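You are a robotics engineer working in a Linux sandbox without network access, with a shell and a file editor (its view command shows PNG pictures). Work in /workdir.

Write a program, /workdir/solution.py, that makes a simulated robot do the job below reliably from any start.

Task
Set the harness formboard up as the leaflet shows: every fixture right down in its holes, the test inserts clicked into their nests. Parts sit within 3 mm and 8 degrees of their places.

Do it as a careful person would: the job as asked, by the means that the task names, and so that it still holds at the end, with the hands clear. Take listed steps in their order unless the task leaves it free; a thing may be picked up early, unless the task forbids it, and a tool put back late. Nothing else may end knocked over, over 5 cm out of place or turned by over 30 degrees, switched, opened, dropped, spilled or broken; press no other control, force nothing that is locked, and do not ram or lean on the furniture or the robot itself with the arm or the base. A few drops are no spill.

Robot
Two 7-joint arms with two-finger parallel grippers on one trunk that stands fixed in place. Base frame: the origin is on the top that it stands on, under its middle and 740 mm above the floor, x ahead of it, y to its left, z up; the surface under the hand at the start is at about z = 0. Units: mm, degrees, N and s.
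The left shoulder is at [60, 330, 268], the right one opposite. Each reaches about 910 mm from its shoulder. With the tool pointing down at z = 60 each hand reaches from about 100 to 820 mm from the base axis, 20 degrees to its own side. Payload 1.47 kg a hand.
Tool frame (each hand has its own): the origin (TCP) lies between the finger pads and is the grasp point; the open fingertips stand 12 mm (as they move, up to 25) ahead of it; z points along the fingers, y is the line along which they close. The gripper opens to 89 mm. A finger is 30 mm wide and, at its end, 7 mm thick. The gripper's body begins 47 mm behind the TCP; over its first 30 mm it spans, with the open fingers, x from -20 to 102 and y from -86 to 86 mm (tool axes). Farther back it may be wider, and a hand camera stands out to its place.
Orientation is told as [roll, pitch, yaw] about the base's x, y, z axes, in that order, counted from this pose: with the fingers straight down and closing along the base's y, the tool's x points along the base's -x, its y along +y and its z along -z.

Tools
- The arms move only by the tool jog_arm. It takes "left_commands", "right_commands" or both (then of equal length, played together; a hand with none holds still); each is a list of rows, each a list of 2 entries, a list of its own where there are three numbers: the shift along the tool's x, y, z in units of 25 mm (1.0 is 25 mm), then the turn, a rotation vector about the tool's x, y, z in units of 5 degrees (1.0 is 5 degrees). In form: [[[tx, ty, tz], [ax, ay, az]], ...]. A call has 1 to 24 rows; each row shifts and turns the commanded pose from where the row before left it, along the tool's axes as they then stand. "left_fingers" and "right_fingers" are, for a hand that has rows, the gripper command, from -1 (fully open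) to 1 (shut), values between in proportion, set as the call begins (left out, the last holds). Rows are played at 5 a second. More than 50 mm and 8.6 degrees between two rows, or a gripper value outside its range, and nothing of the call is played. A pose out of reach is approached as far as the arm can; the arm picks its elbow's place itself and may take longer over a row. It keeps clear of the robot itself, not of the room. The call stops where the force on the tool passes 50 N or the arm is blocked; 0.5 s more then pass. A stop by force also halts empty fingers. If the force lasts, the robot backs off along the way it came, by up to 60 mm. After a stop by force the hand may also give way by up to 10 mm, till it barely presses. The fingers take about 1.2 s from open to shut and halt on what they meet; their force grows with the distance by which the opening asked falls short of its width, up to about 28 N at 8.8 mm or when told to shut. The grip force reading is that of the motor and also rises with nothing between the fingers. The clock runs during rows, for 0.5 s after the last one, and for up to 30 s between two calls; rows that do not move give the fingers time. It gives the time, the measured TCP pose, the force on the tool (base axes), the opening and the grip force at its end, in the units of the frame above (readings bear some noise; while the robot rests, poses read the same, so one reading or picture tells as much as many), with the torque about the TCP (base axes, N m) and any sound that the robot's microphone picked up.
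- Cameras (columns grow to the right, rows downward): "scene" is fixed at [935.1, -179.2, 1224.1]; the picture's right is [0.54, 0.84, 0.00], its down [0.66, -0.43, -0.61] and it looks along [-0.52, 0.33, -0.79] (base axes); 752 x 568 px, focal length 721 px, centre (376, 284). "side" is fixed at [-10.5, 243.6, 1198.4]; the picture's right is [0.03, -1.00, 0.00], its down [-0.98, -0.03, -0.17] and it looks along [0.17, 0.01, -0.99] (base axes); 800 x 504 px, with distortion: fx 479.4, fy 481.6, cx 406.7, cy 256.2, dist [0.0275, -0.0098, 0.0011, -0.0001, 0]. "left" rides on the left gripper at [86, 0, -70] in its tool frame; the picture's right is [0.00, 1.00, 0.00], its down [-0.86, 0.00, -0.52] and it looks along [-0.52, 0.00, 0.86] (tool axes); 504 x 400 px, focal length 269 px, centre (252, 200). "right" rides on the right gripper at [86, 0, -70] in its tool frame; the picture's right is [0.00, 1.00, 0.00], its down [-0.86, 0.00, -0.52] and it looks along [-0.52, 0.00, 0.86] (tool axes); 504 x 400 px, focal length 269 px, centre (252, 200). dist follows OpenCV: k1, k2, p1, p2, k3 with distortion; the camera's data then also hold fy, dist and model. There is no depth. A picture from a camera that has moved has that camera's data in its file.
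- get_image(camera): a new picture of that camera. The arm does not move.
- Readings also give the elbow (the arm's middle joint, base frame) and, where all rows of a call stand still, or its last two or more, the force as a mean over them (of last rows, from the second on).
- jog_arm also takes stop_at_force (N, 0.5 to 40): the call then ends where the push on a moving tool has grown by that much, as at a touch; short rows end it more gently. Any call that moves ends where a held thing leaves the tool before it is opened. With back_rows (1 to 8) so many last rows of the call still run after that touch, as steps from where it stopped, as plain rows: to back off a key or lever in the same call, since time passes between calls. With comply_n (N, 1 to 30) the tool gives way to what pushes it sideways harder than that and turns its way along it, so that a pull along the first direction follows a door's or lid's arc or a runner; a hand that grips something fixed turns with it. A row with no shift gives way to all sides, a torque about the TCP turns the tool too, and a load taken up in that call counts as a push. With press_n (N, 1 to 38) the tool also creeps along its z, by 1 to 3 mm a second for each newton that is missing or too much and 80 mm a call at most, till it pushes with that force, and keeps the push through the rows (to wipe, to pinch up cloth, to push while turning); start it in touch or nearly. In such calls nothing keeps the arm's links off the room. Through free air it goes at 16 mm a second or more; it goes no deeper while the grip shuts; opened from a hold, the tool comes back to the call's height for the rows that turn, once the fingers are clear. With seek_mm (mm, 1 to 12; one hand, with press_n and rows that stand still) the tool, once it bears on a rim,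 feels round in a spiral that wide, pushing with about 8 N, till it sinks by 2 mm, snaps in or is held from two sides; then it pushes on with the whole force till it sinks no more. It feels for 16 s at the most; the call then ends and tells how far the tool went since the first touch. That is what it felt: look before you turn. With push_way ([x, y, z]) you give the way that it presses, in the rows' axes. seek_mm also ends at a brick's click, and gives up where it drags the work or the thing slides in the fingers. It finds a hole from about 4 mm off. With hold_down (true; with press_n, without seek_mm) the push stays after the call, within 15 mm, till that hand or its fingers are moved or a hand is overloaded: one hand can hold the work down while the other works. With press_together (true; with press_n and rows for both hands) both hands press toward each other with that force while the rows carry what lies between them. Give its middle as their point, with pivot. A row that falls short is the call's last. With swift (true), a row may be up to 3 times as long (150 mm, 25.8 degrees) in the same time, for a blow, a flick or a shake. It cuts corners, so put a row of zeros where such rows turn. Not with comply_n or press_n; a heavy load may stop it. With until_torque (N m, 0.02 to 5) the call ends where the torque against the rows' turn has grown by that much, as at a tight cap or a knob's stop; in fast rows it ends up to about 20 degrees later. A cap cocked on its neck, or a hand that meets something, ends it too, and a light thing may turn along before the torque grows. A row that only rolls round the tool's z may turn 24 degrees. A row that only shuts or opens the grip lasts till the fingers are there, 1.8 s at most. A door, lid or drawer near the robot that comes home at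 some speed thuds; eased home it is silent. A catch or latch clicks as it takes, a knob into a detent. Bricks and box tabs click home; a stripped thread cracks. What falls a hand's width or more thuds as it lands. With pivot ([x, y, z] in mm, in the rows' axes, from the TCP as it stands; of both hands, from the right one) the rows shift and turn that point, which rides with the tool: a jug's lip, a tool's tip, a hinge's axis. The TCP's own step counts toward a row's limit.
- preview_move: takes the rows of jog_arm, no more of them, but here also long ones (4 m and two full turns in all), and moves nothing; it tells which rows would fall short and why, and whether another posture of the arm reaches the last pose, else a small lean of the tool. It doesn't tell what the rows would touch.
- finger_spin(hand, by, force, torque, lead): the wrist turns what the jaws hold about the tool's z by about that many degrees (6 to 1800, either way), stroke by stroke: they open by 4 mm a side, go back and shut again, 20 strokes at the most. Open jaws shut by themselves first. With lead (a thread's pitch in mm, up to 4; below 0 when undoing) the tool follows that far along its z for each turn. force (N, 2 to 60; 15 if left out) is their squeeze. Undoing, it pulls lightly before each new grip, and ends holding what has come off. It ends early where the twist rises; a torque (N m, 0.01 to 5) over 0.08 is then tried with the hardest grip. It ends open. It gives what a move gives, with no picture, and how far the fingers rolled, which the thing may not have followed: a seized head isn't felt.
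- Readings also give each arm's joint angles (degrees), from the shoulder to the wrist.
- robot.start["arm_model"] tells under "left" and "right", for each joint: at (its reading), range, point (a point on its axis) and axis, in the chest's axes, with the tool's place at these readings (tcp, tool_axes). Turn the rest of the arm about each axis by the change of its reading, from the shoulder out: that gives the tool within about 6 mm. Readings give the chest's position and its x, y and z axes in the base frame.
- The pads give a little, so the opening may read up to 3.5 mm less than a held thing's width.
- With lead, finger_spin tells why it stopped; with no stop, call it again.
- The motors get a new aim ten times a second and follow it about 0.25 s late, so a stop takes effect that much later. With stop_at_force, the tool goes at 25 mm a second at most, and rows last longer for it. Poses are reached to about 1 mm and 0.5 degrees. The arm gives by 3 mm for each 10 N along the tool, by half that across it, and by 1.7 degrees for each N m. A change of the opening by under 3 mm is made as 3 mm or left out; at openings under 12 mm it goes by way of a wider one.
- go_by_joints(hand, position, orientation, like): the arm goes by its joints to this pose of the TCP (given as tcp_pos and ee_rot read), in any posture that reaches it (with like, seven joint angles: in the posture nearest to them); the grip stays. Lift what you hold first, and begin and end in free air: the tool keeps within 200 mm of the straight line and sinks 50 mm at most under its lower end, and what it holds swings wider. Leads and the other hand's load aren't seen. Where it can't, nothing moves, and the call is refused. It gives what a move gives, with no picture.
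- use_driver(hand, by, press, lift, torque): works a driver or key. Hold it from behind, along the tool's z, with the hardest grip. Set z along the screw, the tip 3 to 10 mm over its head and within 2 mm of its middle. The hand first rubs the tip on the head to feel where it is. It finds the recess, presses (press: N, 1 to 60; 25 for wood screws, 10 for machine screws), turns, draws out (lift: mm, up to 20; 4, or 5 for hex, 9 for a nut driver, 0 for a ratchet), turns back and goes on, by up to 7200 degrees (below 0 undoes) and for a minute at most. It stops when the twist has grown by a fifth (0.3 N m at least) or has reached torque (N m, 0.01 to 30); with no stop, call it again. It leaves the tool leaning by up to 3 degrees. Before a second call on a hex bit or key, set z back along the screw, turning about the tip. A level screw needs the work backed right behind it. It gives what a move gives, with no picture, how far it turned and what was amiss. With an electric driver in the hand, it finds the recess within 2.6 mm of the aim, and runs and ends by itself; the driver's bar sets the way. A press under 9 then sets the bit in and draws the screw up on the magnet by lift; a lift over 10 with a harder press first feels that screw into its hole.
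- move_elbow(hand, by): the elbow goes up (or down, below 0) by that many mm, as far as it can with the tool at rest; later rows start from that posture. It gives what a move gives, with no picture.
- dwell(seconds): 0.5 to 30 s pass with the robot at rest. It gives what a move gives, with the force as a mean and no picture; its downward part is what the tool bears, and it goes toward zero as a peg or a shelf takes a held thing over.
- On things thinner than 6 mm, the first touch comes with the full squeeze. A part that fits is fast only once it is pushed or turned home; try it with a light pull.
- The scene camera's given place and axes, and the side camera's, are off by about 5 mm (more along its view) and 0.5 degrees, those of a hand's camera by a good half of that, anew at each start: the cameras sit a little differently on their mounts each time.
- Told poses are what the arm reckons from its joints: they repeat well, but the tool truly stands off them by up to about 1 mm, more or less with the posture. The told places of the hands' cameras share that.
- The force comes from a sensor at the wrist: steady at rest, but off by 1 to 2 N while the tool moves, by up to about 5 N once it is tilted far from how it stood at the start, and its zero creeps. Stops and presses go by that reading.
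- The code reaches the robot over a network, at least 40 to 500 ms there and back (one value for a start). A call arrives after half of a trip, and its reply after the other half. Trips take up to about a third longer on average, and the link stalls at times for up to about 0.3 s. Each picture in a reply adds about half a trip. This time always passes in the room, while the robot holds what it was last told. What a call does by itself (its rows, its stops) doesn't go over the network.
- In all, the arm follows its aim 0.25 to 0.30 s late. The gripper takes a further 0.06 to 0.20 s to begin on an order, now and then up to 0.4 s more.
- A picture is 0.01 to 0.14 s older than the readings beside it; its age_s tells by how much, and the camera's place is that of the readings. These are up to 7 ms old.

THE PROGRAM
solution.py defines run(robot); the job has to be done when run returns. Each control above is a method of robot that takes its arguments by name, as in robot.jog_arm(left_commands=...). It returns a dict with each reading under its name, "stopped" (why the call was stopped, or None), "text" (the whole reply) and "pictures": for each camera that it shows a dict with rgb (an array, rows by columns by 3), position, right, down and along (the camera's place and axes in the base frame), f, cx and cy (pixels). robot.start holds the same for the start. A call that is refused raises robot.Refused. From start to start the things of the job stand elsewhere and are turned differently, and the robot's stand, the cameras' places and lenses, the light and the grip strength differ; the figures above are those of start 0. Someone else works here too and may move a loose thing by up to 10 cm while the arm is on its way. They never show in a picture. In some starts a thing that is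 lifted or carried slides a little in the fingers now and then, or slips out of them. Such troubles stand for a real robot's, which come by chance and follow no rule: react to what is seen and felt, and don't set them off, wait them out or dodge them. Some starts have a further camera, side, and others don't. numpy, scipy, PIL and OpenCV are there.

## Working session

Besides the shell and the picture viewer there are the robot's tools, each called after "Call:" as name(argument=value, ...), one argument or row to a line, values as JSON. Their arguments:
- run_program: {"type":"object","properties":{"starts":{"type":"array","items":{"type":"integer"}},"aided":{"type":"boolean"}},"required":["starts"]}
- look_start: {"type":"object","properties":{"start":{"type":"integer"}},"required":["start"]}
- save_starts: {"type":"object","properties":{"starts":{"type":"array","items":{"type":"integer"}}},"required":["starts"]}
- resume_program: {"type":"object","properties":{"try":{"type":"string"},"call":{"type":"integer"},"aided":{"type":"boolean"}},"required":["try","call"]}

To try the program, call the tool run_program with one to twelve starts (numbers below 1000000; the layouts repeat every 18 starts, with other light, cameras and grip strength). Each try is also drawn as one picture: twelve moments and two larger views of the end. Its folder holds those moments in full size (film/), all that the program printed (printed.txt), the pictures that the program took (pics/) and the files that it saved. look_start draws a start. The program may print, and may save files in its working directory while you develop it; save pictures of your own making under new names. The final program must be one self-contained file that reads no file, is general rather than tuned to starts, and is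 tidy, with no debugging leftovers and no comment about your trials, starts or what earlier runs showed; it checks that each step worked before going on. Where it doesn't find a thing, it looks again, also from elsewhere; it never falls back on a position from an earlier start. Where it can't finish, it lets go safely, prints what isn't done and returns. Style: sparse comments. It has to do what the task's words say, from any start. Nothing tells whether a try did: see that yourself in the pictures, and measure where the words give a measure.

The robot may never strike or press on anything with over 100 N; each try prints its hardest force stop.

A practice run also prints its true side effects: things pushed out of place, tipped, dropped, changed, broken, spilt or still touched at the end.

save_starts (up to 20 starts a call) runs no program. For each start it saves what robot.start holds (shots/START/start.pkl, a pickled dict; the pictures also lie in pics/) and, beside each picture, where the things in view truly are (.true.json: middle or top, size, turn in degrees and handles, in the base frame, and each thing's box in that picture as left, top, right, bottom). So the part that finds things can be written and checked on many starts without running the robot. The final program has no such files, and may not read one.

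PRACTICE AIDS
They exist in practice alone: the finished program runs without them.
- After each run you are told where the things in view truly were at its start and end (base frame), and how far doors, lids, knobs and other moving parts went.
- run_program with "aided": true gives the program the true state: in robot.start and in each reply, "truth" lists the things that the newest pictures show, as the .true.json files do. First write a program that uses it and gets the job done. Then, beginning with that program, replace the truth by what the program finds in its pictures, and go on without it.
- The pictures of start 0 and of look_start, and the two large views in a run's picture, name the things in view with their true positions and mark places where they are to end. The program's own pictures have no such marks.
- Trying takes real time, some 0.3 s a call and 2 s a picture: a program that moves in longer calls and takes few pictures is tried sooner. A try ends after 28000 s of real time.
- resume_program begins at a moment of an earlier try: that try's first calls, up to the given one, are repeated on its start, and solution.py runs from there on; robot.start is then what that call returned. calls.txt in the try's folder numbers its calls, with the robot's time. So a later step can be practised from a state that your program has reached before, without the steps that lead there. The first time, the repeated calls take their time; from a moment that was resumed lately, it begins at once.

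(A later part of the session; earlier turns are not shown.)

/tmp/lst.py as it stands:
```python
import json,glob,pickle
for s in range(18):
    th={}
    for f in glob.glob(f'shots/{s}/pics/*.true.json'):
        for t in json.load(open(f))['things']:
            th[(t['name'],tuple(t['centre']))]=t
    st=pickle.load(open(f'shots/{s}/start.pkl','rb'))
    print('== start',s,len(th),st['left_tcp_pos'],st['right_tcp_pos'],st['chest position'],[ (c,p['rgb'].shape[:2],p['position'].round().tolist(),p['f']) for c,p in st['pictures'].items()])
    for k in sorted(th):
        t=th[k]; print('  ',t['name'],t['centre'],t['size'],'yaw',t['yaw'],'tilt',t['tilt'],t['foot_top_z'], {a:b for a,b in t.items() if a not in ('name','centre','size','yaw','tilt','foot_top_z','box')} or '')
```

```bash
cd /workdir; python3 /tmp/lst.py | tail -n +171
```

```text
== start 10 16 [461.6, -32.3, 272.4] [68.4, -730.4, 323.1] [-0.0, 0.1, 268.1] [('scene', (568, 752), [974.0, -1005.0, 979.0], 746.5), ('right', (400, 504), [-18.0, -731.0, 394.0], 269.1), ('left', (400, 504), [375.0, -31.0, 343.0], 269.1), ('side', (504, 800), [-6.0, -108.0, 1209.0], 617.9)]
   blue routing fork [3.0, 145.0, 32.0] [16.0, 30.0, 63.0] yaw 75.0 tilt 0 [0.0, 63.0] 
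   blue routing fork [267.0, 4.0, 21.0] [16.0, 30.0, 63.0] yaw 95.0 tilt 52 [-5.0, 47.0] 
   blue routing fork [379.0, 266.0, 32.0] [16.0, 30.0, 63.0] yaw -157.0 tilt 0 [0.0, 63.0] 
   blue routing fork [450.0, 10.0, 32.0] [16.0, 30.0, 63.0] yaw -14.0 tilt 0 [0.0, 63.0] 
   corner post [5.0, -95.0, 29.0] [19.0, 19.0, 58.0] yaw -34.0 tilt 0 [0.0, 58.0] 
   corner post [343.0, 6.0, 21.0] [19.0, 19.0, 58.0] yaw -78.0 tilt 50 [-6.0, 48.0] 
   corner sleeve [266.0, -645.0, 29.0] [27.0, 26.0, 26.0] yaw 92.0 tilt 0 [16.0, 42.0] 
   corner sleeve [394.0, -512.0, 13.0] [27.0, 26.0, 26.0] yaw -116.0 tilt 0 [0.0, 26.0] 
   green connector nest [190.0, -575.0, 20.0] [48.0, 40.0, 32.0] yaw -90.0 tilt 0 [4.0, 36.0] 
   orange routing fork [181.0, 10.0, 32.0] [16.0, 38.0, 63.0] yaw -2.0 tilt 0 [0.0, 63.0] 
   orange routing fork [434.0, 160.0, 8.0] [16.0, 38.0, 63.0] yaw -29.0 tilt 90 [0.0, 16.0] 
   red connector nest [300.0, -575.0, 20.0] [48.0, 40.0, 32.0] yaw -90.0 tilt 0 [4.0, 36.0] 
   test insert [194.0, -730.0, 11.0] [22.0, 28.0, 30.0] yaw -59.0 tilt 90 [0.0, 22.0] 
   test insert [278.0, -728.0, 11.0] [22.0, 28.0, 30.0] yaw 151.0 tilt 90 [0.0, 22.0] 
   test insert [425.0, -699.0, 14.0] [22.0, 28.0, 30.0] yaw -14.0 tilt 90 [0.0, 28.0] 
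   yellow connector nest [245.0, -575.0, 20.0] [48.0, 40.0, 32.0] yaw -90.0 tilt 0 [4.0, 36.0] 
== start 11 16 [361.4, 289.1, 343.4] [461.9, -29.8, 255.7] [0.1, 0.0, 268.1] [('scene', (568, 752), [1254.0, -240.0, 1080.0], 780.3), ('right', (400, 504), [376.0, -30.0, 326.0], 269.1), ('left', (400, 504), [276.0, 290.0, 414.0], 269.1), ('side', (504, 800), [-90.0, 79.0, 1182.0], 675.6)]
   blue routing fork [110.0, 132.0, 32.0] [16.0, 30.0, 63.0] yaw -48.0 tilt 0 [0.0, 63.0] 
   blue routing fork [218.0, 589.0, 32.0] [16.0, 30.0, 63.0] yaw -72.0 tilt 0 [0.0, 63.0] 
   blue routing fork [301.0, 525.0, 32.0] [16.0, 30.0, 63.0] yaw -105.0 tilt 0 [0.0, 63.0] 
   blue routing fork [400.0, 571.0, 32.0] [16.0, 30.0, 63.0] yaw 77.0 tilt 0 [0.0, 63.0] 
   corner post [456.0, 569.0, 29.0] [19.0, 19.0, 58.0] yaw 140.0 tilt 0 [0.0, 58.0] 
   corner post [475.0, 177.0, 29.0] [19.0, 19.0, 58.0] yaw 10.0 tilt 0 [0.0, 58.0] 
   corner sleeve [156.0, -84.0, 13.0] [27.0, 26.0, 26.0] yaw 151.0 tilt 0 [0.0, 26.0] 
   corner sleeve [332.0, -415.0, 13.0] [27.0, 26.0, 26.0] yaw 0.0 tilt 0 [0.0, 26.0] 
   green connector nest [240.0, -275.0, 20.0] [48.0, 40.0, 32.0] yaw -90.0 tilt 0 [4.0, 36.0] 
   orange routing fork [178.0, 454.0, 8.0] [16.0, 38.0, 63.0] yaw 66.0 tilt 90 [0.0, 16.0] 
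   orange routing fork [189.0, 193.0, 32.0] [16.0, 38.0, 63.0] yaw 101.0 tilt 0 [0.0, 63.0] 
   red connector nest [401.0, -217.0, 15.0] [48.0, 40.0, 32.0] yaw -177.0 tilt 35 [-10.0, 39.0] 
   test insert [296.0, -333.0, 27.0] [22.0, 28.0, 30.0] yaw -55.0 tilt 90 [16.0, 38.0] 
   test insert [387.0, -325.0, 27.0] [22.0, 28.0, 30.0] yaw -75.0 tilt 90 [16.0, 38.0] 
   test insert [391.0, -457.0, 11.0] [22.0, 28.0, 30.0] yaw 73.0 tilt 90 [0.0, 22.0] 
   yellow connector nest [321.0, -217.0, 15.0] [48.0, 40.0, 32.0] yaw -1.0 tilt 35 [-10.0, 39.0] 
== start 12 16 [409.6, 348.1, 255.9] [460.6, -48.6, 249.3] [0.0, -0.2, 267.8] [('scene', (568, 752), [129.0, 943.0, 754.0], 666.0), ('right', (400, 504), [375.0, -48.0, 320.0], 269.1), ('left', (400, 504), [323.0, 349.0, 326.0], 269.1), ('side', (504, 800), [-15.0, 165.0, 1137.0], 675.6)]
   blue routing fork [165.0, 626.0, 32.0] [16.0, 30.0, 63.0] yaw 2.0 tilt 0 [0.0, 63.0] 
   blue routing fork [453.0, 277.0, 32.0] [16.0, 30.0, 63.0] yaw -20.0 tilt 0 [0.0, 63.0] 
   blue routing fork [484.0, 413.0, 32.0] [16.0, 30.0, 63.0] yaw -18.0 tilt 0 [0.0, 63.0] 
   blue routing fork [492.0, 578.0, 8.0] [16.0, 30.0, 63.0] yaw -24.0 tilt 90 [0.0, 16.0] 
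   corner post [227.0, 611.0, 29.0] [19.0, 19.0, 58.0] yaw -38.0 tilt 0 [0.0, 58.0] 
   corner post [403.0, 406.0, 21.0] [19.0, 19.0, 58.0] yaw 28.0 tilt 50 [-8.0, 50.0] 
   corner sleeve [180.0, -94.0, 13.0] [27.0, 26.0, 26.0] yaw 65.0 tilt 0 [0.0, 26.0] 
   corner sleeve [403.0, -163.0, 29.0] [27.0, 26.0, 26.0] yaw -5.0 tilt 0 [16.0, 42.0] 
   green connector nest [240.0, -175.0, 20.0] [48.0, 40.0, 32.0] yaw -90.0 tilt 0 [4.0, 36.0] 
   orange routing fork [178.0, 517.0, 8.0] [16.0, 38.0, 63.0] yaw -75.0 tilt 90 [0.0, 16.0] 
   orange routing fork [241.0, 404.0, 21.0] [16.0, 38.0, 63.0] yaw 90.0 tilt 53 [-5.0, 46.0] 
   red connector nest [350.0, -175.0, 20.0] [48.0, 40.0, 32.0] yaw -90.0 tilt 0 [4.0, 36.0] 
   test insert [325.0, -239.0, 27.0] [22.0, 28.0, 30.0] yaw 62.0 tilt 90 [16.0, 38.0] 
   test insert [342.0, -300.0, 27.0] [22.0, 28.0, 30.0] yaw -91.0 tilt 90 [16.0, 38.0] 
   test insert [395.0, -344.0, 11.0] [22.0, 28.0, 30.0] yaw 1.0 tilt 90 [0.0, 22.0] 
   yellow connector nest [295.0, -175.0, 20.0] [48.0, 40.0, 32.0] yaw -90.0 tilt 0 [4.0, 36.0] 
== start 13 16 [456.0, -81.0, 248.5] [68.3, -730.2, 263.3] [0.1, 0.1, 268.0] [('scene', (568, 752), [1724.0, -182.0, 1088.0], 780.3), ('right', (400, 504), [-17.0, -731.0, 334.0], 269.1), ('left', (400, 504), [370.0, -80.0, 319.0], 269.1), ('side', (504, 800), [-270.0, -1318.0, 1503.0], 675.6)]
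   blue routing fork [77.0, 155.0, 8.0] [16.0, 30.0, 63.0] yaw 5.0 tilt 90 [0.0, 16.0] 
   blue routing fork [381.0, 66.0, 32.0] [16.0, 30.0, 63.0] yaw -113.0 tilt 0 [0.0, 63.0] 
   blue routing fork [389.0, 303.0, 8.0] [16.0, 30.0, 63.0] yaw -86.0 tilt 90 [0.0, 16.0] 
   blue routing fork [508.0, 11.0, 32.0] [16.0, 30.0, 63.0] yaw -166.0 tilt 0 [0.0, 63.0] 
   corner post [154.0, 161.0, 9.0] [19.0, 19.0, 58.0] yaw 103.0 tilt 98 [-9.0, 26.0] 
   corner post [245.0, 264.0, 29.0] [19.0, 19.0, 58.0] yaw 120.0 tilt 0 [0.0, 58.0] 
   corner sleeve [163.0, -442.0, 13.0] [27.0, 26.0, 26.0] yaw 66.0 tilt 0 [0.0, 26.0] 
   corner sleeve [455.0, -627.0, 13.0] [27.0, 26.0, 26.0] yaw -165.0 tilt 0 [0.0, 26.0] 
   green connector nest [176.0, -561.0, 16.0] [48.0, 40.0, 32.0] yaw -49.0 tilt 0 [0.0, 32.0] 
   orange routing fork [91.0, 53.0, 32.0] [16.0, 38.0, 63.0] yaw -150.0 tilt 0 [0.0, 63.0] 
   orange routing fork [351.0, 316.0, 32.0] [16.0, 38.0, 63.0] yaw 55.0 tilt 0 [0.0, 63.0] 
   red connector nest [350.0, -525.0, 20.0] [48.0, 40.0, 32.0] yaw -90.0 tilt 0 [4.0, 36.0] 
   test insert [153.0, -641.0, 11.0] [22.0, 28.0, 30.0] yaw -27.0 tilt 90 [0.0, 22.0] 
   test insert [264.0, -674.0, 11.0] [22.0, 28.0, 30.0] yaw 99.0 tilt 90 [0.0, 22.0] 
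   test insert [368.0, -704.0, 11.0] [22.0, 28.0, 30.0] yaw 44.0 tilt 90 [0.0, 22.0] 
   yellow connector nest [295.0, -525.0, 20.0] [48.0, 40.0, 32.0] yaw -90.0 tilt 0 [4.0, 36.0] 
== start 14 16 [462.7, -20.3, 268.6] [68.3, -730.3, 338.1] [-0.3, -0.1, 268.0] [('scene', (568, 752), [995.0, -548.0, 798.0], 555.1), ('right', (400, 504), [-18.0, -730.0, 408.0], 269.1), ('left', (400, 504), [376.0, -21.0, 339.0], 269.1), ('side', (504, 800), [-8.0, -415.0, 1159.0], 643.8)]
   blue routing fork [307.0, 68.0, 32.0] [16.0, 30.0, 63.0] yaw -104.0 tilt 0 [0.0, 63.0] 
   blue routing fork [479.0, -8.0, 32.0] [16.0, 30.0, 63.0] yaw -19.0 tilt 0 [0.0, 63.0] 
   blue routing fork [493.0, 215.0, 8.0] [16.0, 30.0, 63.0] yaw 37.0 tilt 90 [0.0, 16.0] 
   blue routing fork [533.0, 150.0, 32.0] [16.0, 30.0, 63.0] yaw -121.0 tilt 0 [0.0, 63.0] 
   corner post [80.0, 149.0, 29.0] [19.0, 19.0, 58.0] yaw -14.0 tilt 0 [0.0, 58.0] 
   corner post [421.0, 268.0, 29.0] [19.0, 19.0, 58.0] yaw 56.0 tilt 0 [0.0, 58.0] 
   corner sleeve [190.0, -387.0, 13.0] [27.0, 26.0, 26.0] yaw 15.0 tilt 0 [0.0, 26.0] 
   corner sleeve [455.0, -300.0, 13.0] [27.0, 26.0, 26.0] yaw -128.0 tilt 0 [0.0, 26.0] 
   green connector nest [240.0, -525.0, 20.0] [48.0, 40.0, 32.0] yaw -90.0 tilt 0 [4.0, 36.0] 
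   orange routing fork [100.0, -33.0, 32.0] [16.0, 38.0, 63.0] yaw -59.0 tilt 0 [0.0, 63.0] 
   orange routing fork [259.0, 314.0, 32.0] [16.0, 38.0, 63.0] yaw -20.0 tilt 0 [0.0, 63.0] 
   red connector nest [466.0, -527.0, 15.0] [48.0, 40.0, 32.0] yaw -44.0 tilt 35 [-10.0, 39.0] 
   test insert [234.0, -626.0, 27.0] [22.0, 28.0, 30.0] yaw 145.0 tilt 90 [16.0, 38.0] 
   test insert [309.0, -605.0, 31.0] [22.0, 28.0, 30.0] yaw -117.0 tilt 0 [16.0, 46.0] 
   test insert [351.0, -682.0, 14.0] [22.0, 28.0, 30.0] yaw -63.0 tilt 90 [0.0, 28.0] 
   yellow connector nest [295.0, -525.0, 20.0] [48.0, 40.0, 32.0] yaw -90.0 tilt 0 [4.0, 36.0] 
== start 15 16 [68.0, 730.0, 319.4] [389.5, 43.2, 277.7] [0.1, -0.1, 267.8] [('scene', (568, 752), [1128.0, 156.0, 1226.0], 730.7), ('right', (400, 504), [303.0, 43.0, 348.0], 269.1), ('left', (400, 504), [-18.0, 730.0, 390.0], 269.1), ('side', (504, 800), [19.0, 514.0, 1182.0], 443.1)]
   blue routing fork [115.0, 775.0, 32.0] [16.0, 30.0, 63.0] yaw -12.0 tilt 0 [0.0, 63.0] 
   blue routing fork [179.0, 558.0, 32.0] [16.0, 30.0, 63.0] yaw -1.0 tilt 0 [0.0, 63.0] 
   blue routing fork [464.0, 823.0, 32.0] [16.0, 30.0, 63.0] yaw 105.0 tilt 0 [0.0, 63.0] 
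   blue routing fork [477.0, 775.0, 32.0] [16.0, 30.0, 63.0] yaw 130.0 tilt 0 [0.0, 63.0] 
   corner post [514.0, 509.0, 29.0] [19.0, 19.0, 58.0] yaw -51.0 tilt 0 [0.0, 58.0] 
   corner post [563.0, 516.0, 29.0] [19.0, 19.0, 58.0] yaw 147.0 tilt 0 [0.0, 58.0] 
   corner sleeve [219.0, -193.0, 13.0] [27.0, 26.0, 26.0] yaw 68.0 tilt 0 [0.0, 26.0] 
   corner sleeve [422.0, -52.0, 29.0] [27.0, 26.0, 26.0] yaw 149.0 tilt 0 [16.0, 42.0] 
   green connector nest [240.0, -25.0, 20.0] [48.0, 40.0, 32.0] yaw -90.0 tilt 0 [4.0, 36.0] 
   orange routing fork [119.0, 637.0, 32.0] [16.0, 38.0, 63.0] yaw 149.0 tilt 0 [0.0, 63.0] 
   orange routing fork [351.0, 559.0, 32.0] [16.0, 38.0, 63.0] yaw -56.0 tilt 0 [0.0, 63.0] 
   red connector nest [411.0, 32.0, 15.0] [48.0, 40.0, 32.0] yaw 178.0 tilt 35 [-10.0, 39.0] 
   test insert [324.0, -91.0, 27.0] [22.0, 28.0, 30.0] yaw 156.0 tilt 90 [16.0, 38.0] 
   test insert [347.0, -30.0, 27.0] [22.0, 28.0, 30.0] yaw 92.0 tilt 90 [16.0, 38.0] 
   test insert [439.0, -145.0, 27.0] [22.0, 28.0, 30.0] yaw -32.0 tilt 90 [16.0, 38.0] 
   yellow connector nest [295.0, -25.0, 20.0] [48.0, 40.0, 32.0] yaw -90.0 tilt 0 [4.0, 36.0] 
== start 16 16 [346.1, 184.0, 346.9] [380.1, -96.0, 312.8] [0.2, -0.1, 268.0] [('scene', (568, 752), [774.0, 585.0, 875.0], 574.1), ('right', (400, 504), [294.0, -96.0, 383.0], 269.1), ('left', (400, 504), [260.0, 185.0, 417.0], 269.1), ('side', (504, 800), [30.0, -867.0, 344.0], 640.7)]
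   blue routing fork [104.0, 436.0, 32.0] [16.0, 30.0, 63.0] yaw 162.0 tilt 0 [0.0, 63.0] 
   blue routing fork [156.0, 195.0, 32.0] [16.0, 30.0, 63.0] yaw 3.0 tilt 0 [0.0, 63.0] 
   blue routing fork [450.0, 469.0, 32.0] [16.0, 30.0, 63.0] yaw -5.0 tilt 0 [0.0, 63.0] 
   blue routing fork [474.0, 325.0, 8.0] [16.0, 30.0, 63.0] yaw 150.0 tilt 90 [0.0, 16.0] 
   corner post [361.0, 625.0, 29.0] [19.0, 19.0, 58.0] yaw -135.0 tilt 0 [0.0, 58.0] 
   corner post [511.0, 438.0, 29.0] [19.0, 19.0, 58.0] yaw 158.0 tilt 0 [0.0, 58.0] 
   corner sleeve [349.0, -160.0, 13.0] [27.0, 26.0, 26.0] yaw 103.0 tilt 0 [0.0, 26.0] 
   corner sleeve [502.0, -310.0, 13.0] [27.0, 26.0, 26.0] yaw -64.0 tilt 0 [0.0, 26.0] 
   green connector nest [240.0, -225.0, 20.0] [48.0, 40.0, 32.0] yaw -90.0 tilt 0 [4.0, 36.0] 
   orange routing fork [269.0, 611.0, 32.0] [16.0, 38.0, 63.0] yaw -25.0 tilt 0 [0.0, 63.0] 
   orange routing fork [287.0, 356.0, 32.0] [16.0, 38.0, 63.0] yaw 72.0 tilt 0 [0.0, 63.0] 
   red connector nest [350.0, -225.0, 20.0] [48.0, 40.0, 32.0] yaw -90.0 tilt 0 [4.0, 36.0] 
   test insert [258.0, -399.0, 11.0] [22.0, 28.0, 30.0] yaw -65.0 tilt 90 [0.0, 22.0] 
   test insert [308.0, -305.0, 27.0] [22.0, 28.0, 30.0] yaw 98.0 tilt 90 [16.0, 38.0] 
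   test insert [385.0, -310.0, 27.0] [22.0, 28.0, 30.0] yaw -48.0 tilt 90 [16.0, 38.0] 
   yellow connector nest [295.0, -225.0, 20.0] [48.0, 40.0, 32.0] yaw -90.0 tilt 0 [4.0, 36.0] 
== start 17 16 [385.9, 255.7, 298.6] [377.7, -107.4, 309.1] [0.0, 0.0, 267.9] [('scene', (568, 752), [1042.0, 369.0, 768.0], 618.0), ('right', (400, 504), [292.0, -107.0, 380.0], 269.1), ('left', (400, 504), [299.0, 256.0, 369.0], 269.1), ('side', (504, 800), [20.0, 820.0, 770.0], 584.0)]
   blue routing fork [80.0, 435.0, 32.0] [16.0, 30.0, 63.0] yaw -127.0 tilt 0 [0.0, 63.0] 
   blue routing fork [148.0, 155.0, 32.0] [16.0, 30.0, 63.0] yaw 103.0 tilt 0 [0.0, 63.0] 
   blue routing fork [340.0, 361.0, 32.0] [16.0, 30.0, 63.0] yaw -40.0 tilt 0 [0.0, 63.0] 
   blue routing fork [349.0, 570.0, 32.0] [16.0, 30.0, 63.0] yaw -151.0 tilt 0 [0.0, 63.0] 
   corner post [498.0, 409.0, 29.0] [19.0, 19.0, 58.0] yaw 63.0 tilt 0 [0.0, 58.0] 
   corner post [562.0, 472.0, 29.0] [19.0, 19.0, 58.0] yaw -87.0 tilt 0 [0.0, 58.0] 
   corner sleeve [214.0, -407.0, 13.0] [27.0, 26.0, 26.0] yaw 83.0 tilt 0 [0.0, 26.0] 
   corner sleeve [463.0, -310.0, 13.0] [27.0, 26.0, 26.0] yaw -88.0 tilt 90 [-5.0, 31.0] 
   green connector nest [148.0, -167.0, 16.0] [48.0, 40.0, 32.0] yaw 17.0 tilt 0 [0.0, 32.0] 
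   orange routing fork [427.0, 567.0, 32.0] [16.0, 38.0, 63.0] yaw -116.0 tilt 0 [0.0, 63.0] 
   orange routing fork [527.0, 321.0, 32.0] [16.0, 38.0, 63.0] yaw -176.0 tilt 0 [0.0, 63.0] 
   red connector nest [350.0, -225.0, 20.0] [48.0, 40.0, 32.0] yaw -90.0 tilt 0 [4.0, 36.0] 
   test insert [251.0, -260.0, 27.0] [22.0, 28.0, 30.0] yaw -67.0 tilt 90 [16.0, 38.0] 
   test insert [303.0, -292.0, 31.0] [22.0, 28.0, 30.0] yaw -91.0 tilt 0 [16.0, 46.0] 
   test insert [364.0, -285.0, 27.0] [22.0, 28.0, 30.0] yaw -82.0 tilt 90 [16.0, 38.0] 
   yellow connector nest [288.0, -164.0, 16.0] [48.0, 40.0, 32.0] yaw -180.0 tilt 20 [-7.0, 38.0] 
```

```bash
cd /workdir; mkdir -p dev/v; cat > /tmp/m.py <<'E'
import cv2,numpy as np
for cam,(w,h) in (('scene',(752,568)),('side',(800,504))):
  for k in range(3):
    ims=[cv2.imread(f'shots/{s}/pics/000_{cam}.png') for s in range(k*6,k*6+6)]
    for i,im in enumerate(ims): cv2.putText(im,str(k*6+i),(10,30),0,1,(0,0,255),2)
    cv2.imwrite(f'dev/v/{cam}{k}.png',np.vstack([np.hstack(ims[i:i+2]) for i in (0,2,4)]))
E
python3 /tmp/m.py
```

```text
(no output)
```

View /workdir/dev/v/scene0.png

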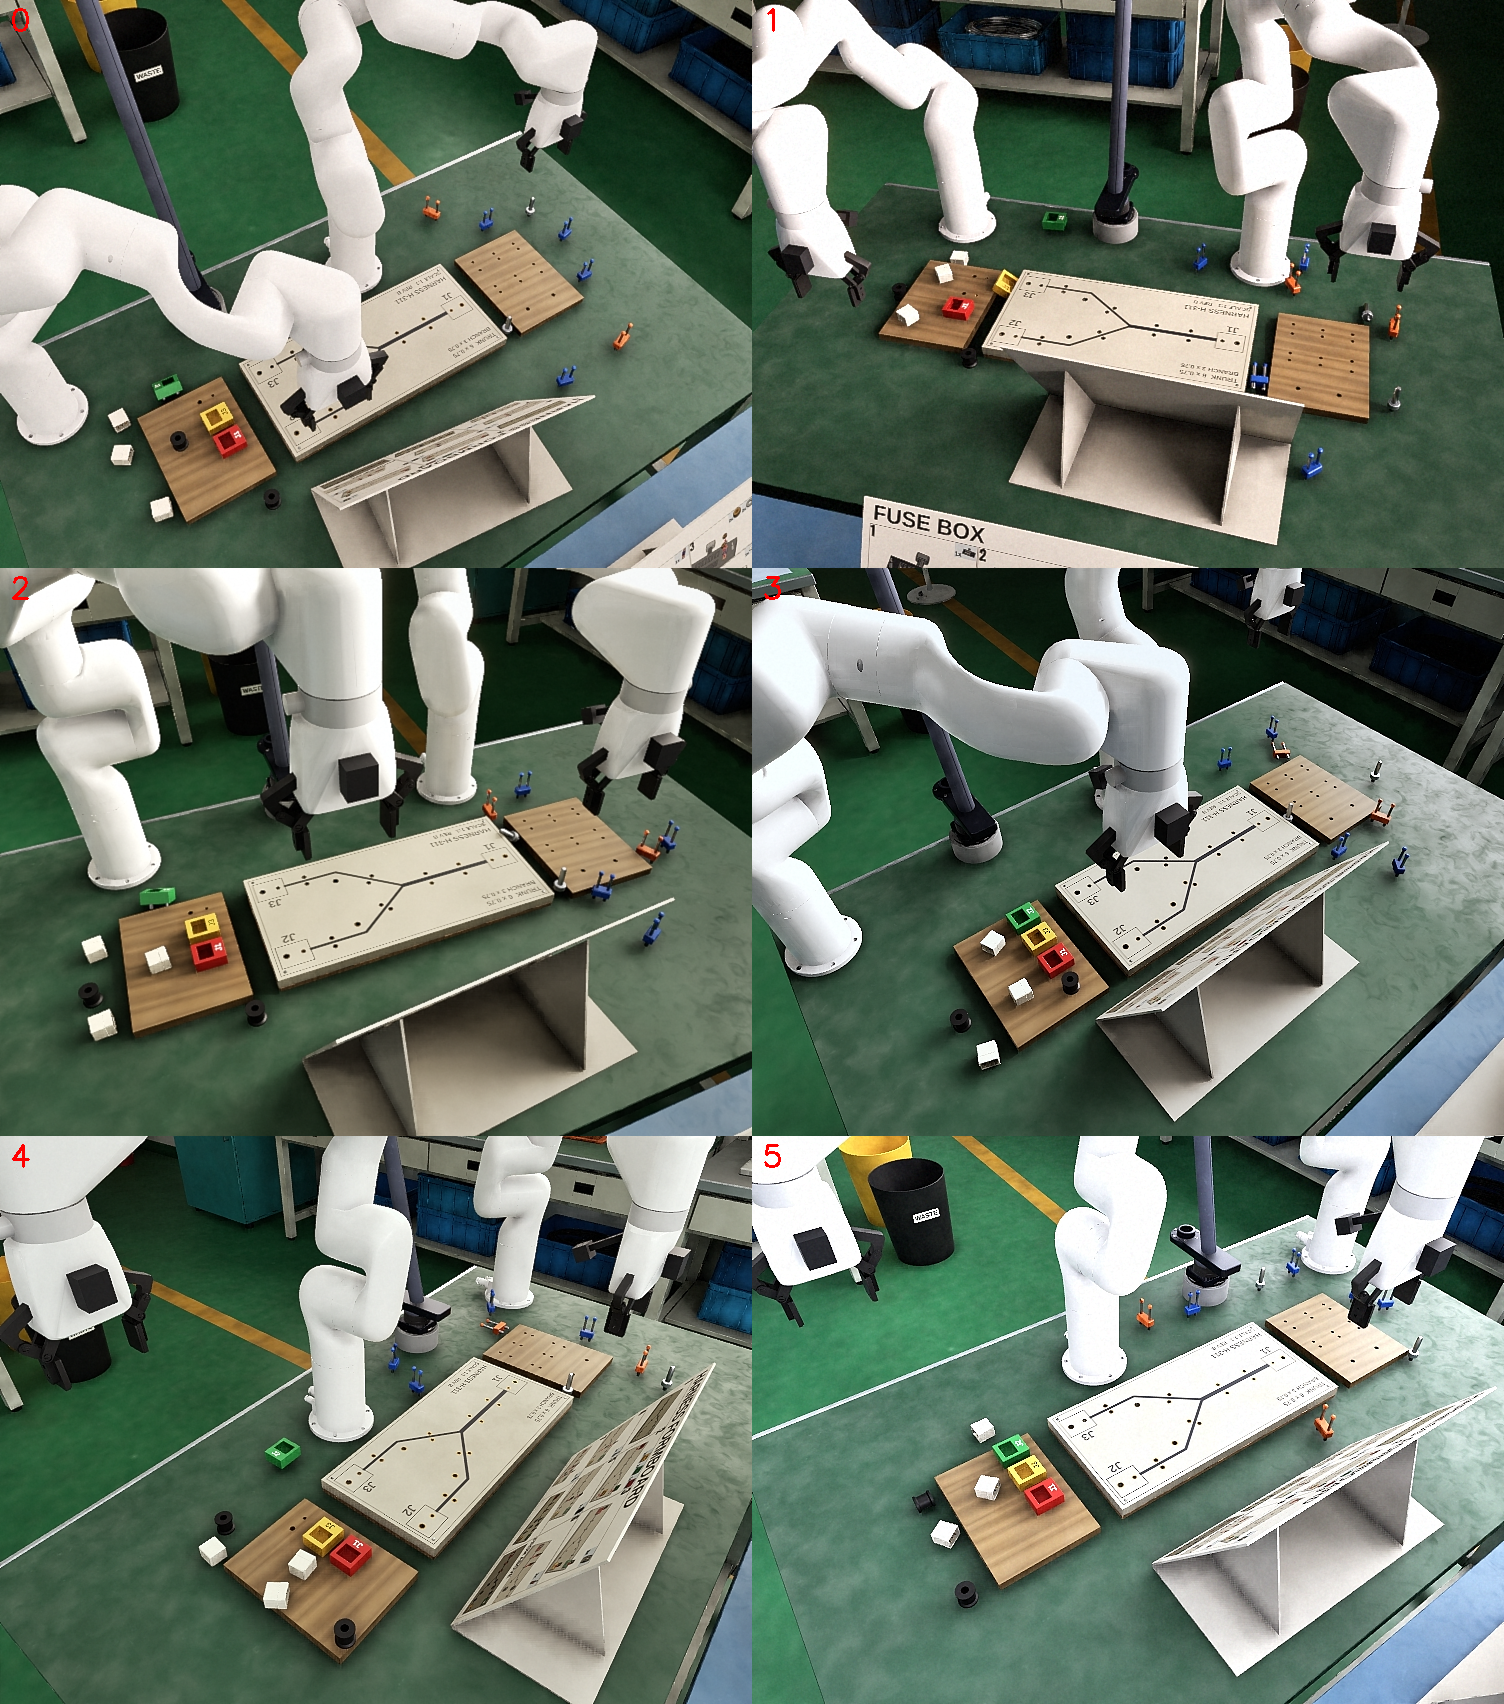

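View /workdir/dev/v/scene1.png

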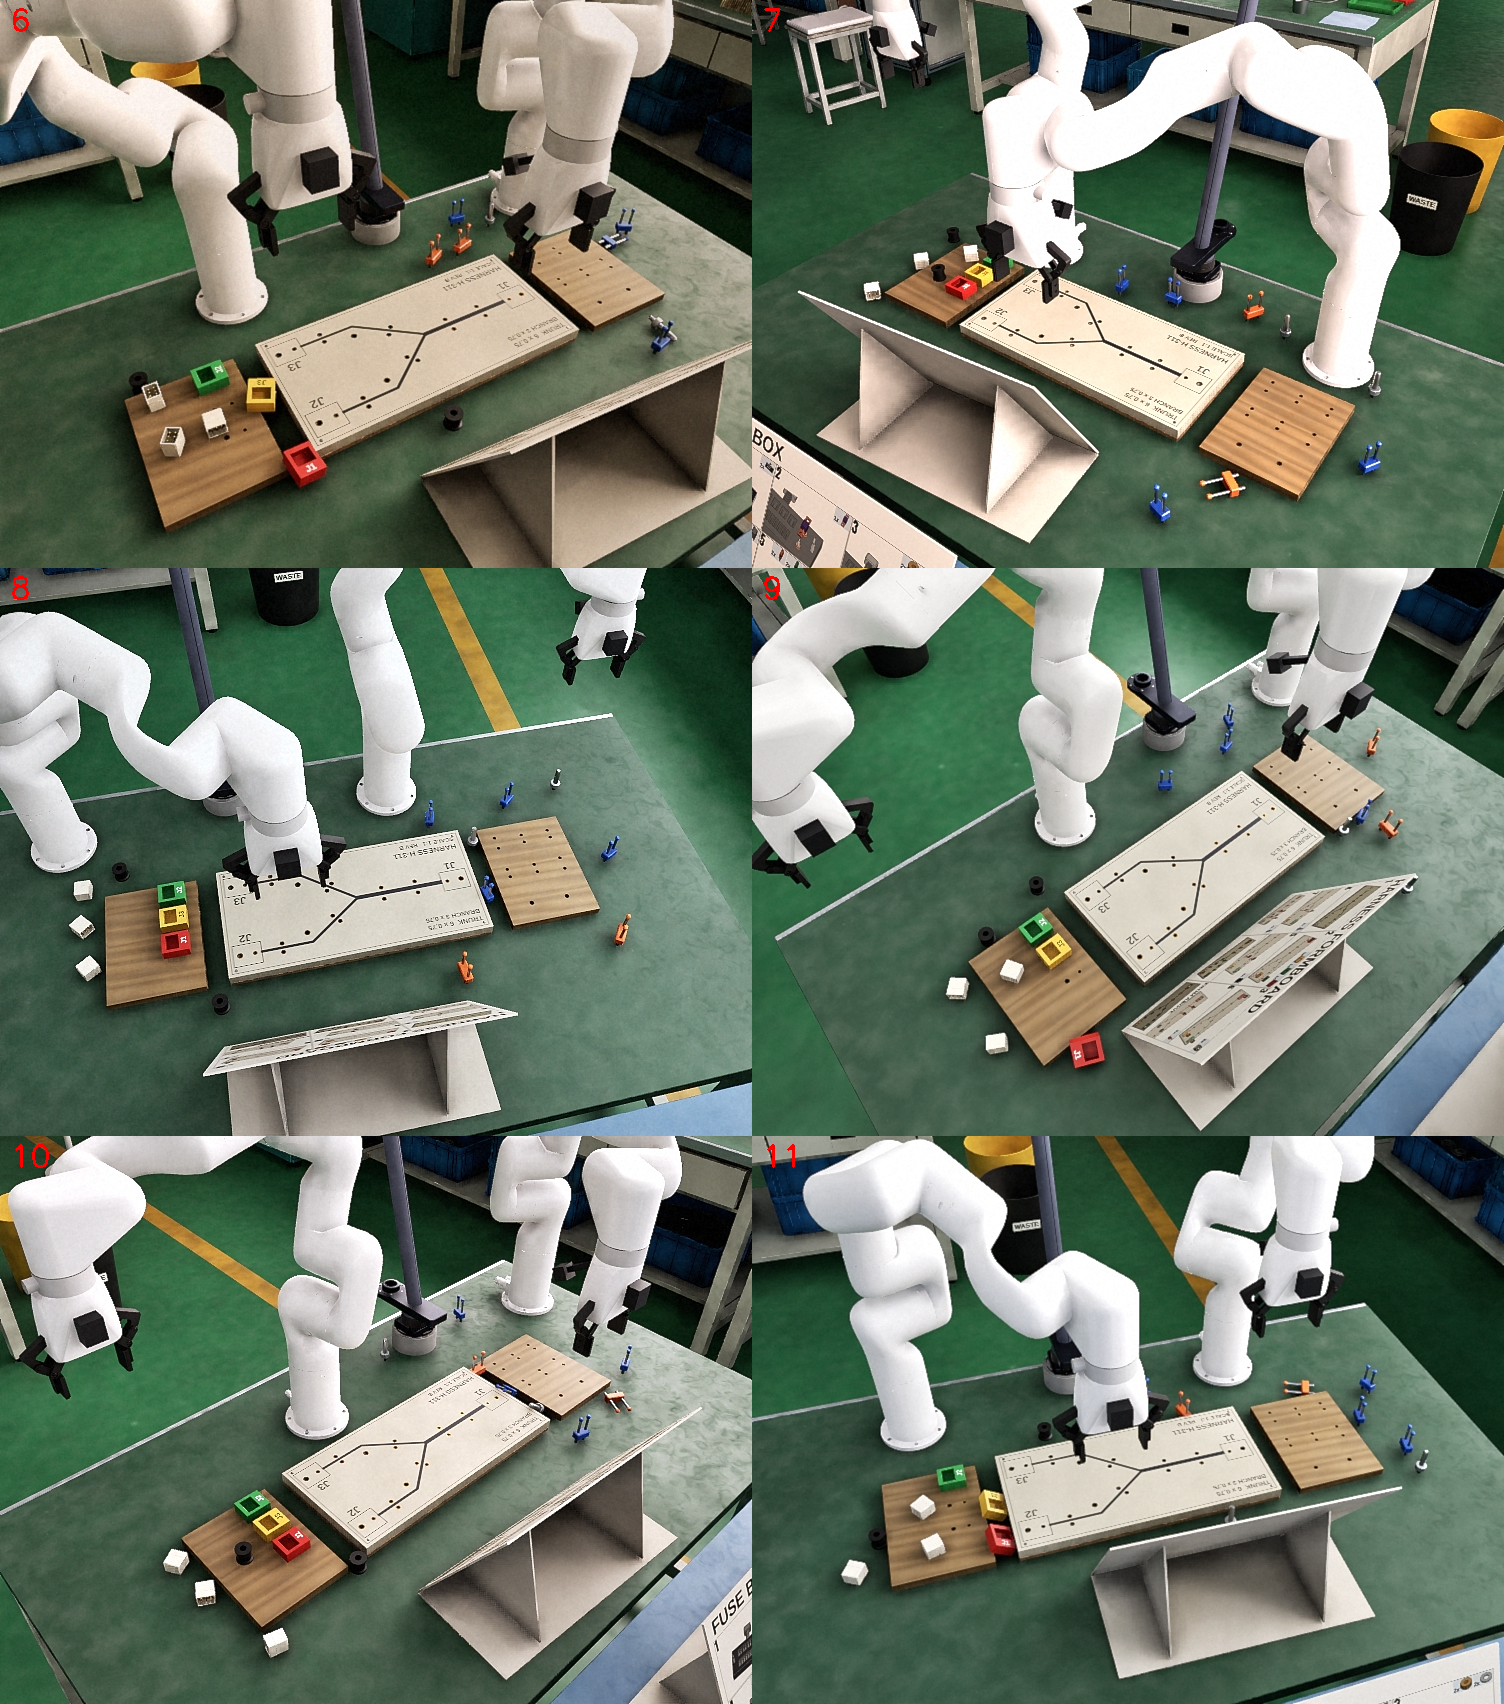

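View /workdir/dev/v/scene2.png

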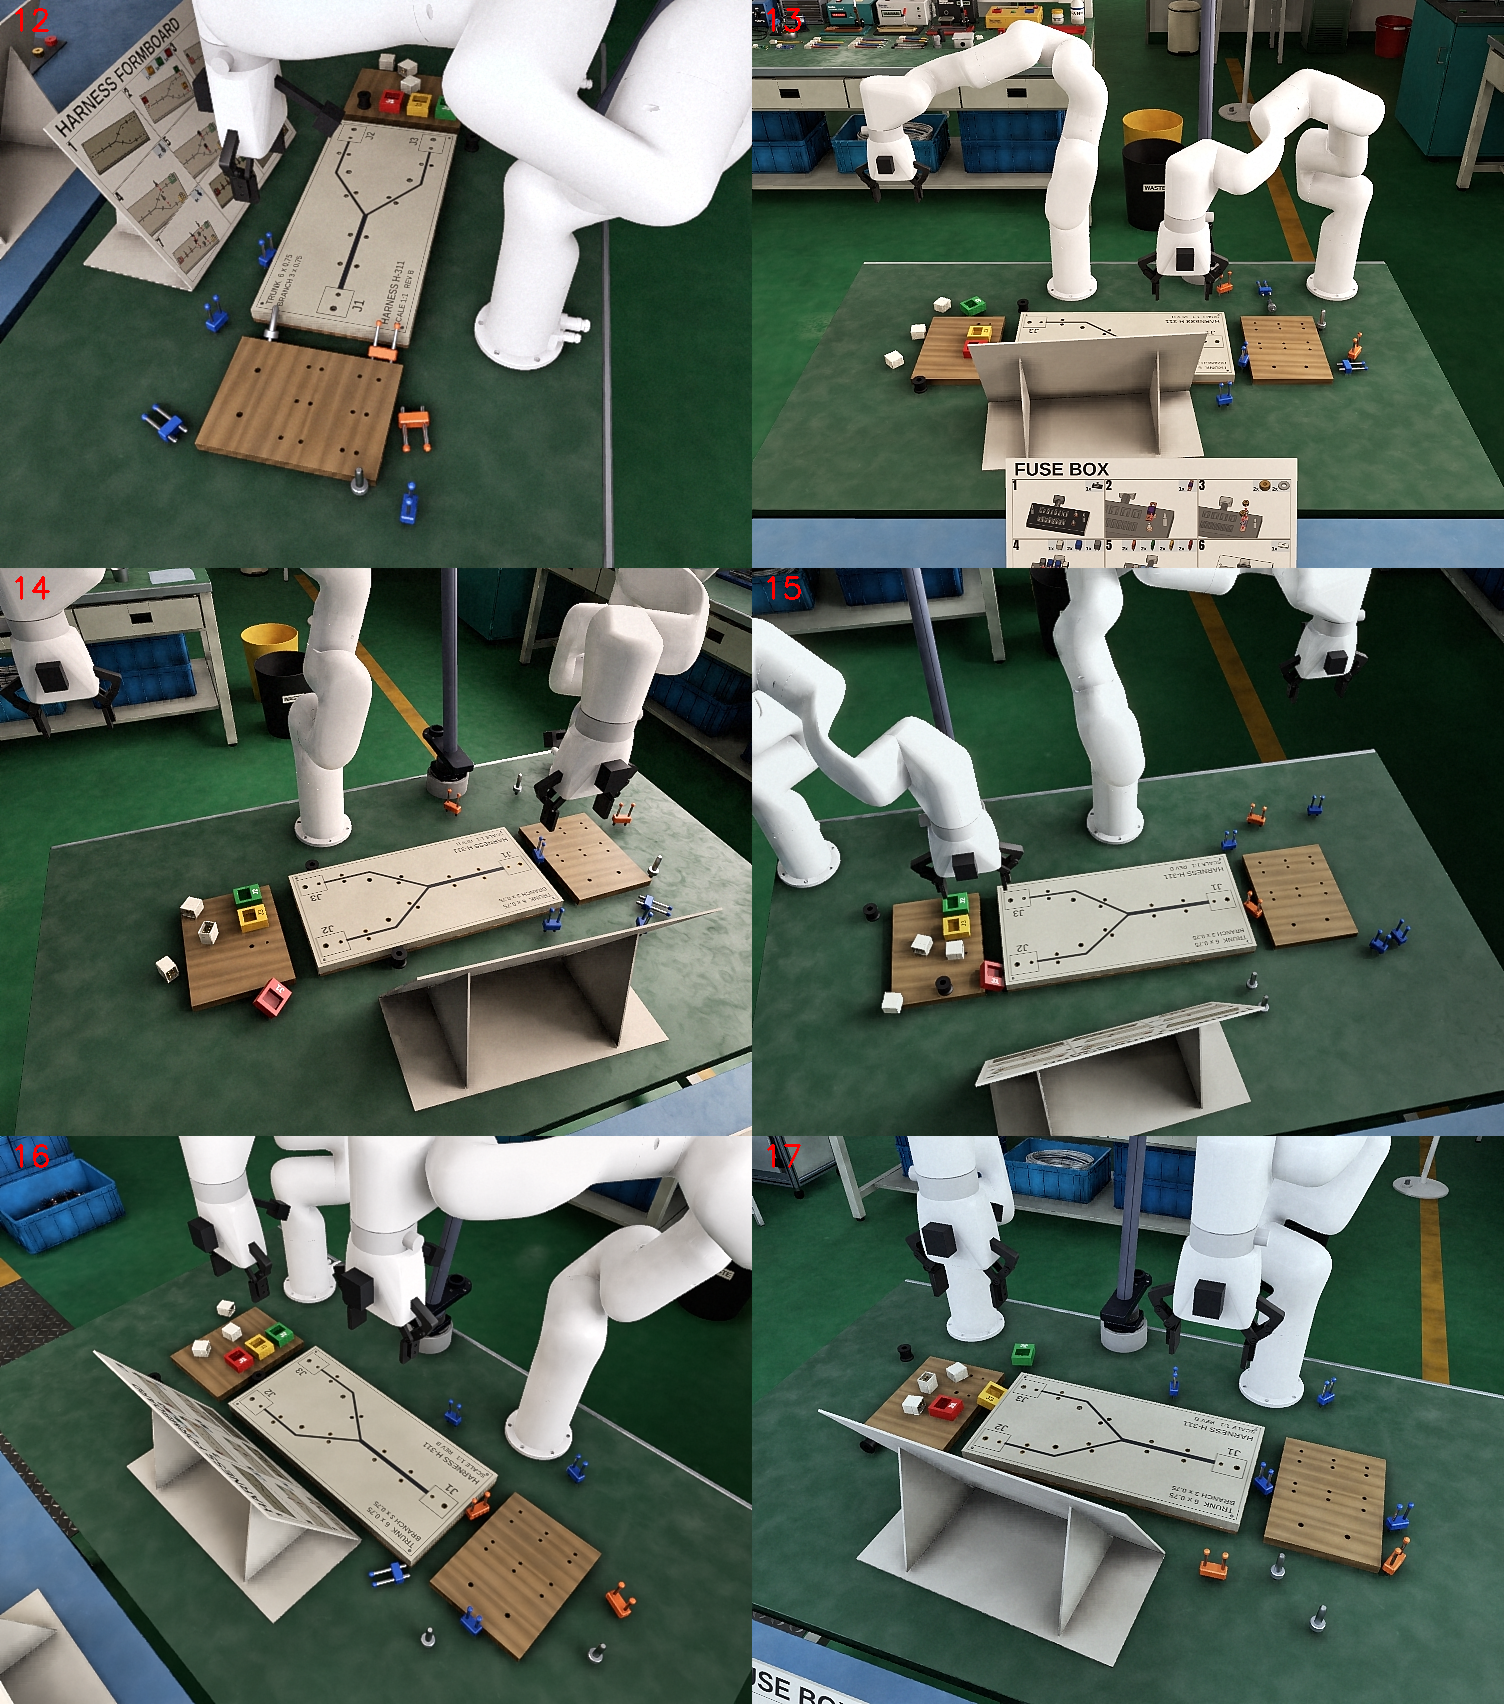

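```bash
cd /workdir; cat > dev/xlib.py <<'E'
import numpy as np, cv2, pickle, time
from scipy.spatial.transform import Rotation as Rot
R0=np.diag([-1.,1,-1])
def Rof(rpy): return Rot.from_euler('xyz',rpy,degrees=True).as_matrix()@R0
def rpy(R): return Rot.from_matrix(R@R0.T).as_euler('xyz',degrees=True)
class X:
    def __init__(s,robot): s.r=robot; s.last=dict(robot.start); s.n=0
    def pose(s,h): return np.array(s.last[h+'_tcp_pos'],float),Rof(s.last[h+'_ee_rot'])
    def call(s,name,**k):
        o=getattr(s.r,name)(**k); s.last.update(o); return o
    def rows(s,h,p,R,step=45,ang=8):
        p0,Ra=s.pose(h); rv=Rot.from_matrix(Ra.T@R).as_rotvec(degrees=True)
        n=max(1,int(np.ceil(max(np.linalg.norm(p-p0)/step,np.linalg.norm(rv)/ang))))
        out=[]
        for i in range(n):
            Ri=Ra@Rot.from_rotvec(rv*i/n,degrees=True).as_matrix()
            out.append([(Ri.T@(p-p0)/n/25).tolist(),(rv/n/5).tolist()])
        return out
    def move(s,h,p,R,step=45,ang=8,fingers=None,**k):
        p=np.array(p,float)
        if np.shape(R)==(3,): R=Rof(R)
        rows=s.rows(h,p,R,step,ang)
        if fingers is not None: k[h+'_fingers']=fingers
        for i in range(0,len(rows),24):
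            o=s.call('jog_arm',**{h+'_commands':rows[i:i+24]},**k)
            if o['stopped']: break
        print('move',h,p.round(1),'->',o[h+'_tcp_pos'],o[h+'_ee_rot'],'F',o[h+'_contact_force'],'w',o[h+'_width'],'t',o['t'],o['stopped'],list(o.get('pictures',{})))
        return o
    def grip(s,h,w,n=7):
        o=s.call('jog_arm',**{h+'_commands':[[[0,0,0],[0,0,0]]]*n,h+'_fingers':float(np.clip(1-2*w/89,-1,1))})
        print('grip',w,'->',o[h+'_width'],o[h+'_grip_force'],o[h+'_contact_force'],o['t']); return o
    def pic(s,cam,name=None):
        o=s.call('get_image',camera=cam); s.n+=1
        pickle.dump({**s.last,'pic':o['pictures'][cam]},open(f'{name or s.n}.pkl','wb'))
        return o
E
cat > dev/x1.py <<'E'
def run(robot):
    x=X(robot)
    print(robot.start.get('truth'))
    o=x.move('right',[350,-150,300],[0,0,0]); print(o['text']); print(o.keys())
    x.move('left',[300,600,300],[0,0,0])
    o=x.pic('scene'); print(o['text']); print(o.keys())
    x.move('right',[370,190,290],[0,-25,0]); x.pic('right')
    x.move('right',[450,100,240],[0,-25,0]); x.pic('right')
    x.move('right',[450,210,240],[0,-25,0]); x.pic('right')
    x.move('right',[450,320,240],[0,-25,0]); x.pic('right')
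    x.move('right',[410,320,160],[0,-25,0]); x.pic('right')
    x.move('right',[410,210,160],[0,-25,0]); x.pic('right')
    x.move('right',[410,100,160],[0,-25,0]); x.pic('right')
    x.move('right',[230,200,260],[0,30,0]); x.pic('right')
    print(x.call('preview_move',right_commands=[[[0,10,0],[0,0,0]],[[0,20,0],[0,0,0]]]))
E
cat dev/xlib.py dev/x1.py > solution.py
```

```text
(no output)
```

Call:
run_program(
  starts=[0],
  aided=true,
)

```text
start 0: the program ran to its end; ended at 26 s after 20 calls; force stops 0; side effects: none; picture: runs/003_start0/film.png
truly, at the start (base frame, mm): orange routing fork middle [17.0, 569.0, 32.0], turned 115.0 degrees; orange routing fork middle [513.0, 686.0, 32.0], turned 14.0 degrees; blue routing fork middle [345.0, 742.0, 32.0], turned 178.0 degrees; blue routing fork middle [522.0, 528.0, 32.0], turned 164.0 degrees; blue routing fork middle [112.0, 655.0, 32.0], turned -179.0 degrees; blue routing fork middle [231.0, 788.0, 32.0], turned -168.0 degrees; corner post middle [367.0, 510.0, 29.0], turned 129.0 degrees; corner sleeve middle [431.0, -59.0, 13.0], turned 53.0 degrees; corner post middle [132.0, 768.0, 29.0], turned 127.0 degrees; corner sleeve middle [252.0, -152.0, 29.0], turned -58.0 degrees; red connector nest middle [300.0, -75.0, 20.0], turned -90.0 degrees; green connector nest middle [132.0, -127.0, 15.0], turned 86.0 degrees; yellow connector nest middle [245.0, -75.0, 20.0], turned -90.0 degrees; test insert middle [345.0, -227.0, 11.0], turned 78.0 degrees; test insert middle [143.0, -229.0, 11.0], turned -178.0 degrees; test insert middle [213.0, -249.0, 11.0], turned -123.0 degrees
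truly, at the end (base frame, mm): orange routing fork middle [17.0, 569.0, 32.0], turned 115.0 degrees; orange routing fork middle [513.0, 686.0, 32.0], turned 14.0 degrees; blue routing fork middle [345.0, 742.0, 32.0], turned 178.0 degrees; blue routing fork middle [522.0, 528.0, 32.0], turned 164.0 degrees; blue routing fork middle [112.0, 655.0, 32.0], turned -179.0 degrees; blue routing fork middle [231.0, 788.0, 32.0], turned -168.0 degrees; corner post middle [367.0, 510.0, 29.0], turned 129.0 degrees; corner sleeve middle [431.0, -59.0, 13.0], turned 53.0 degrees; corner post middle [132.0, 768.0, 29.0], turned 127.0 degrees; corner sleeve middle [252.0, -152.0, 29.0], turned -58.0 degrees; red connector nest middle [300.0, -75.0, 20.0], turned -90.0 degrees; green connector nest middle [132.0, -127.0, 15.0], turned 86.0 degrees; yellow connector nest middle [245.0, -75.0, 20.0], turned -90.0 degrees; test insert middle [345.0, -227.0, 11.0], turned 78.0 degrees; test insert middle [143.0, -229.0, 11.0], turned -178.0 degrees; test insert middle [213.0, -249.0, 11.0], turned -123.0 degrees
osture reaches the last pose from here)', 'right hand would fall short': 'row 1, 2 (row 1: the arm is stretched; short by 160.0 mm and 0.0 degrees; no clear posture reaches the last pose from here)', 'truth': [{'name': 'orange routing fork', 'centre': [17.0, 569.0, 32.0], 'size': [16.0, 38.0, 63.0], 'yaw': 115.0, 'tilt': 0, 'foot_top_z': [0.0, 63.0]}, {'name': 'orange routing fork', 'centre': [513.0, 686.0, 32.0], 'size': [16.0, 38.0, 63.0], 'yaw': 14.0, 'tilt': 0, 'foot_top_z': [0.0, 63.0]}, {'name': 'blue routing fork', 'centre': [345.0, 742.0, 32.0], 'size': [16.0, 30.0, 63.0], 'yaw': 178.0, 'tilt': 0, 'foot_top_z': [0.0, 63.0]}, {'name': 'blue routing fork', 'centre': [522.0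, 528.0, 32.0], 'size': [16.0, 30.0, 63.0], 'yaw': 164.0, 'tilt': 0, 'foot_top_z': [0.0, 63.0]}, {'name': 'blue routing fork', 'centre': [112.0, 655.0, 32.0], 'size': [16.0, 30.0, 63.0], 'yaw': -179.0, 'tilt': 0, 'foot_top_z': [0.0, 63.0]}, {'name': 'blue routing fork', 'centre': [231.0, 788.0, 32.0], 'size': [16.0, 30.0, 63.0], 'yaw': -168.0, 'tilt': 0, 'foot_top_z': [0.0, 63.0]}, {'name': 'corner post', 'centre': [367.0, 510.0, 29.0], 'size': [19.0, 19.0, 58.0], 'yaw': 129.0, 'tilt': 0, 'foot_top_z': [0.0, 58.0]}, {'name': 'corner sleeve', 'centre': [431.0, -59.0, 13.0], 'size': [27.0, 26.0, 26.0], 'yaw': 53.0, 'tilt': 0, 'foot_top_z': [0.0, 26.0]}, {'name': 'corner post', 'centre': [132.0, 768.0, 29.0], 'size': [19.0, 19.0, 58.0], 'yaw': 127.0, 'tilt': 0, 'foot_top_z': [0.0, 58.0]}, {'name': 'corner sleeve', 'centre': [252.0, -152.0, 29.0], 'size': [27.0, 26.0, 26.0], 'yaw': -58.0, 'tilt': 0, 'foot_top_z': [16.0, 42.0]}, {'name': 'red connector nest', 'centre': [300.0, -75.0, 20.0], 'size': [48.0, 40.0, 32.0], 'yaw': -90.0, 'tilt': 0, 'foot_top_z': [4.0, 36.0]}, {'name': 'green connector nest', 'centre': [132.0, -127.0, 15.0], 'size': [48.0, 40.0, 32.0], 'yaw': 86.0, 'tilt': 35, 'foot_top_z': [-10.0, 39.0]}, {'name': 'yellow connector nest', 'centre': [245.0, -75.0, 20.0], 'size': [48.0, 40.0, 32.0], 'yaw': -90.0, 'tilt': 0, 'foot_top_z': [4.0, 36.0]}, {'name': 'test insert', 'centre': [345.0, -227.0, 11.0], 'size': [22.0, 28.0, 30.0], 'yaw': 78.0, 'tilt': 90, 'foot_top_z': [0.0, 22.0]}, {'name': 'test insert', 'centre': [143.0, -229.0, 11.0], 'size': [22.0, 28.0, 30.0], 'yaw': -178.0, 'tilt': 90, 'foot_top_z': [0.0, 22.0]}, {'name': 'test insert', 'centre': [213.0, -249.0, 11.0], 'size': [22.0, 28.0, 30.0], 'yaw': -123.0, 'tilt': 90, 'foot_top_z': [0.0, 22.0]}], 'pictures':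 {}}
```

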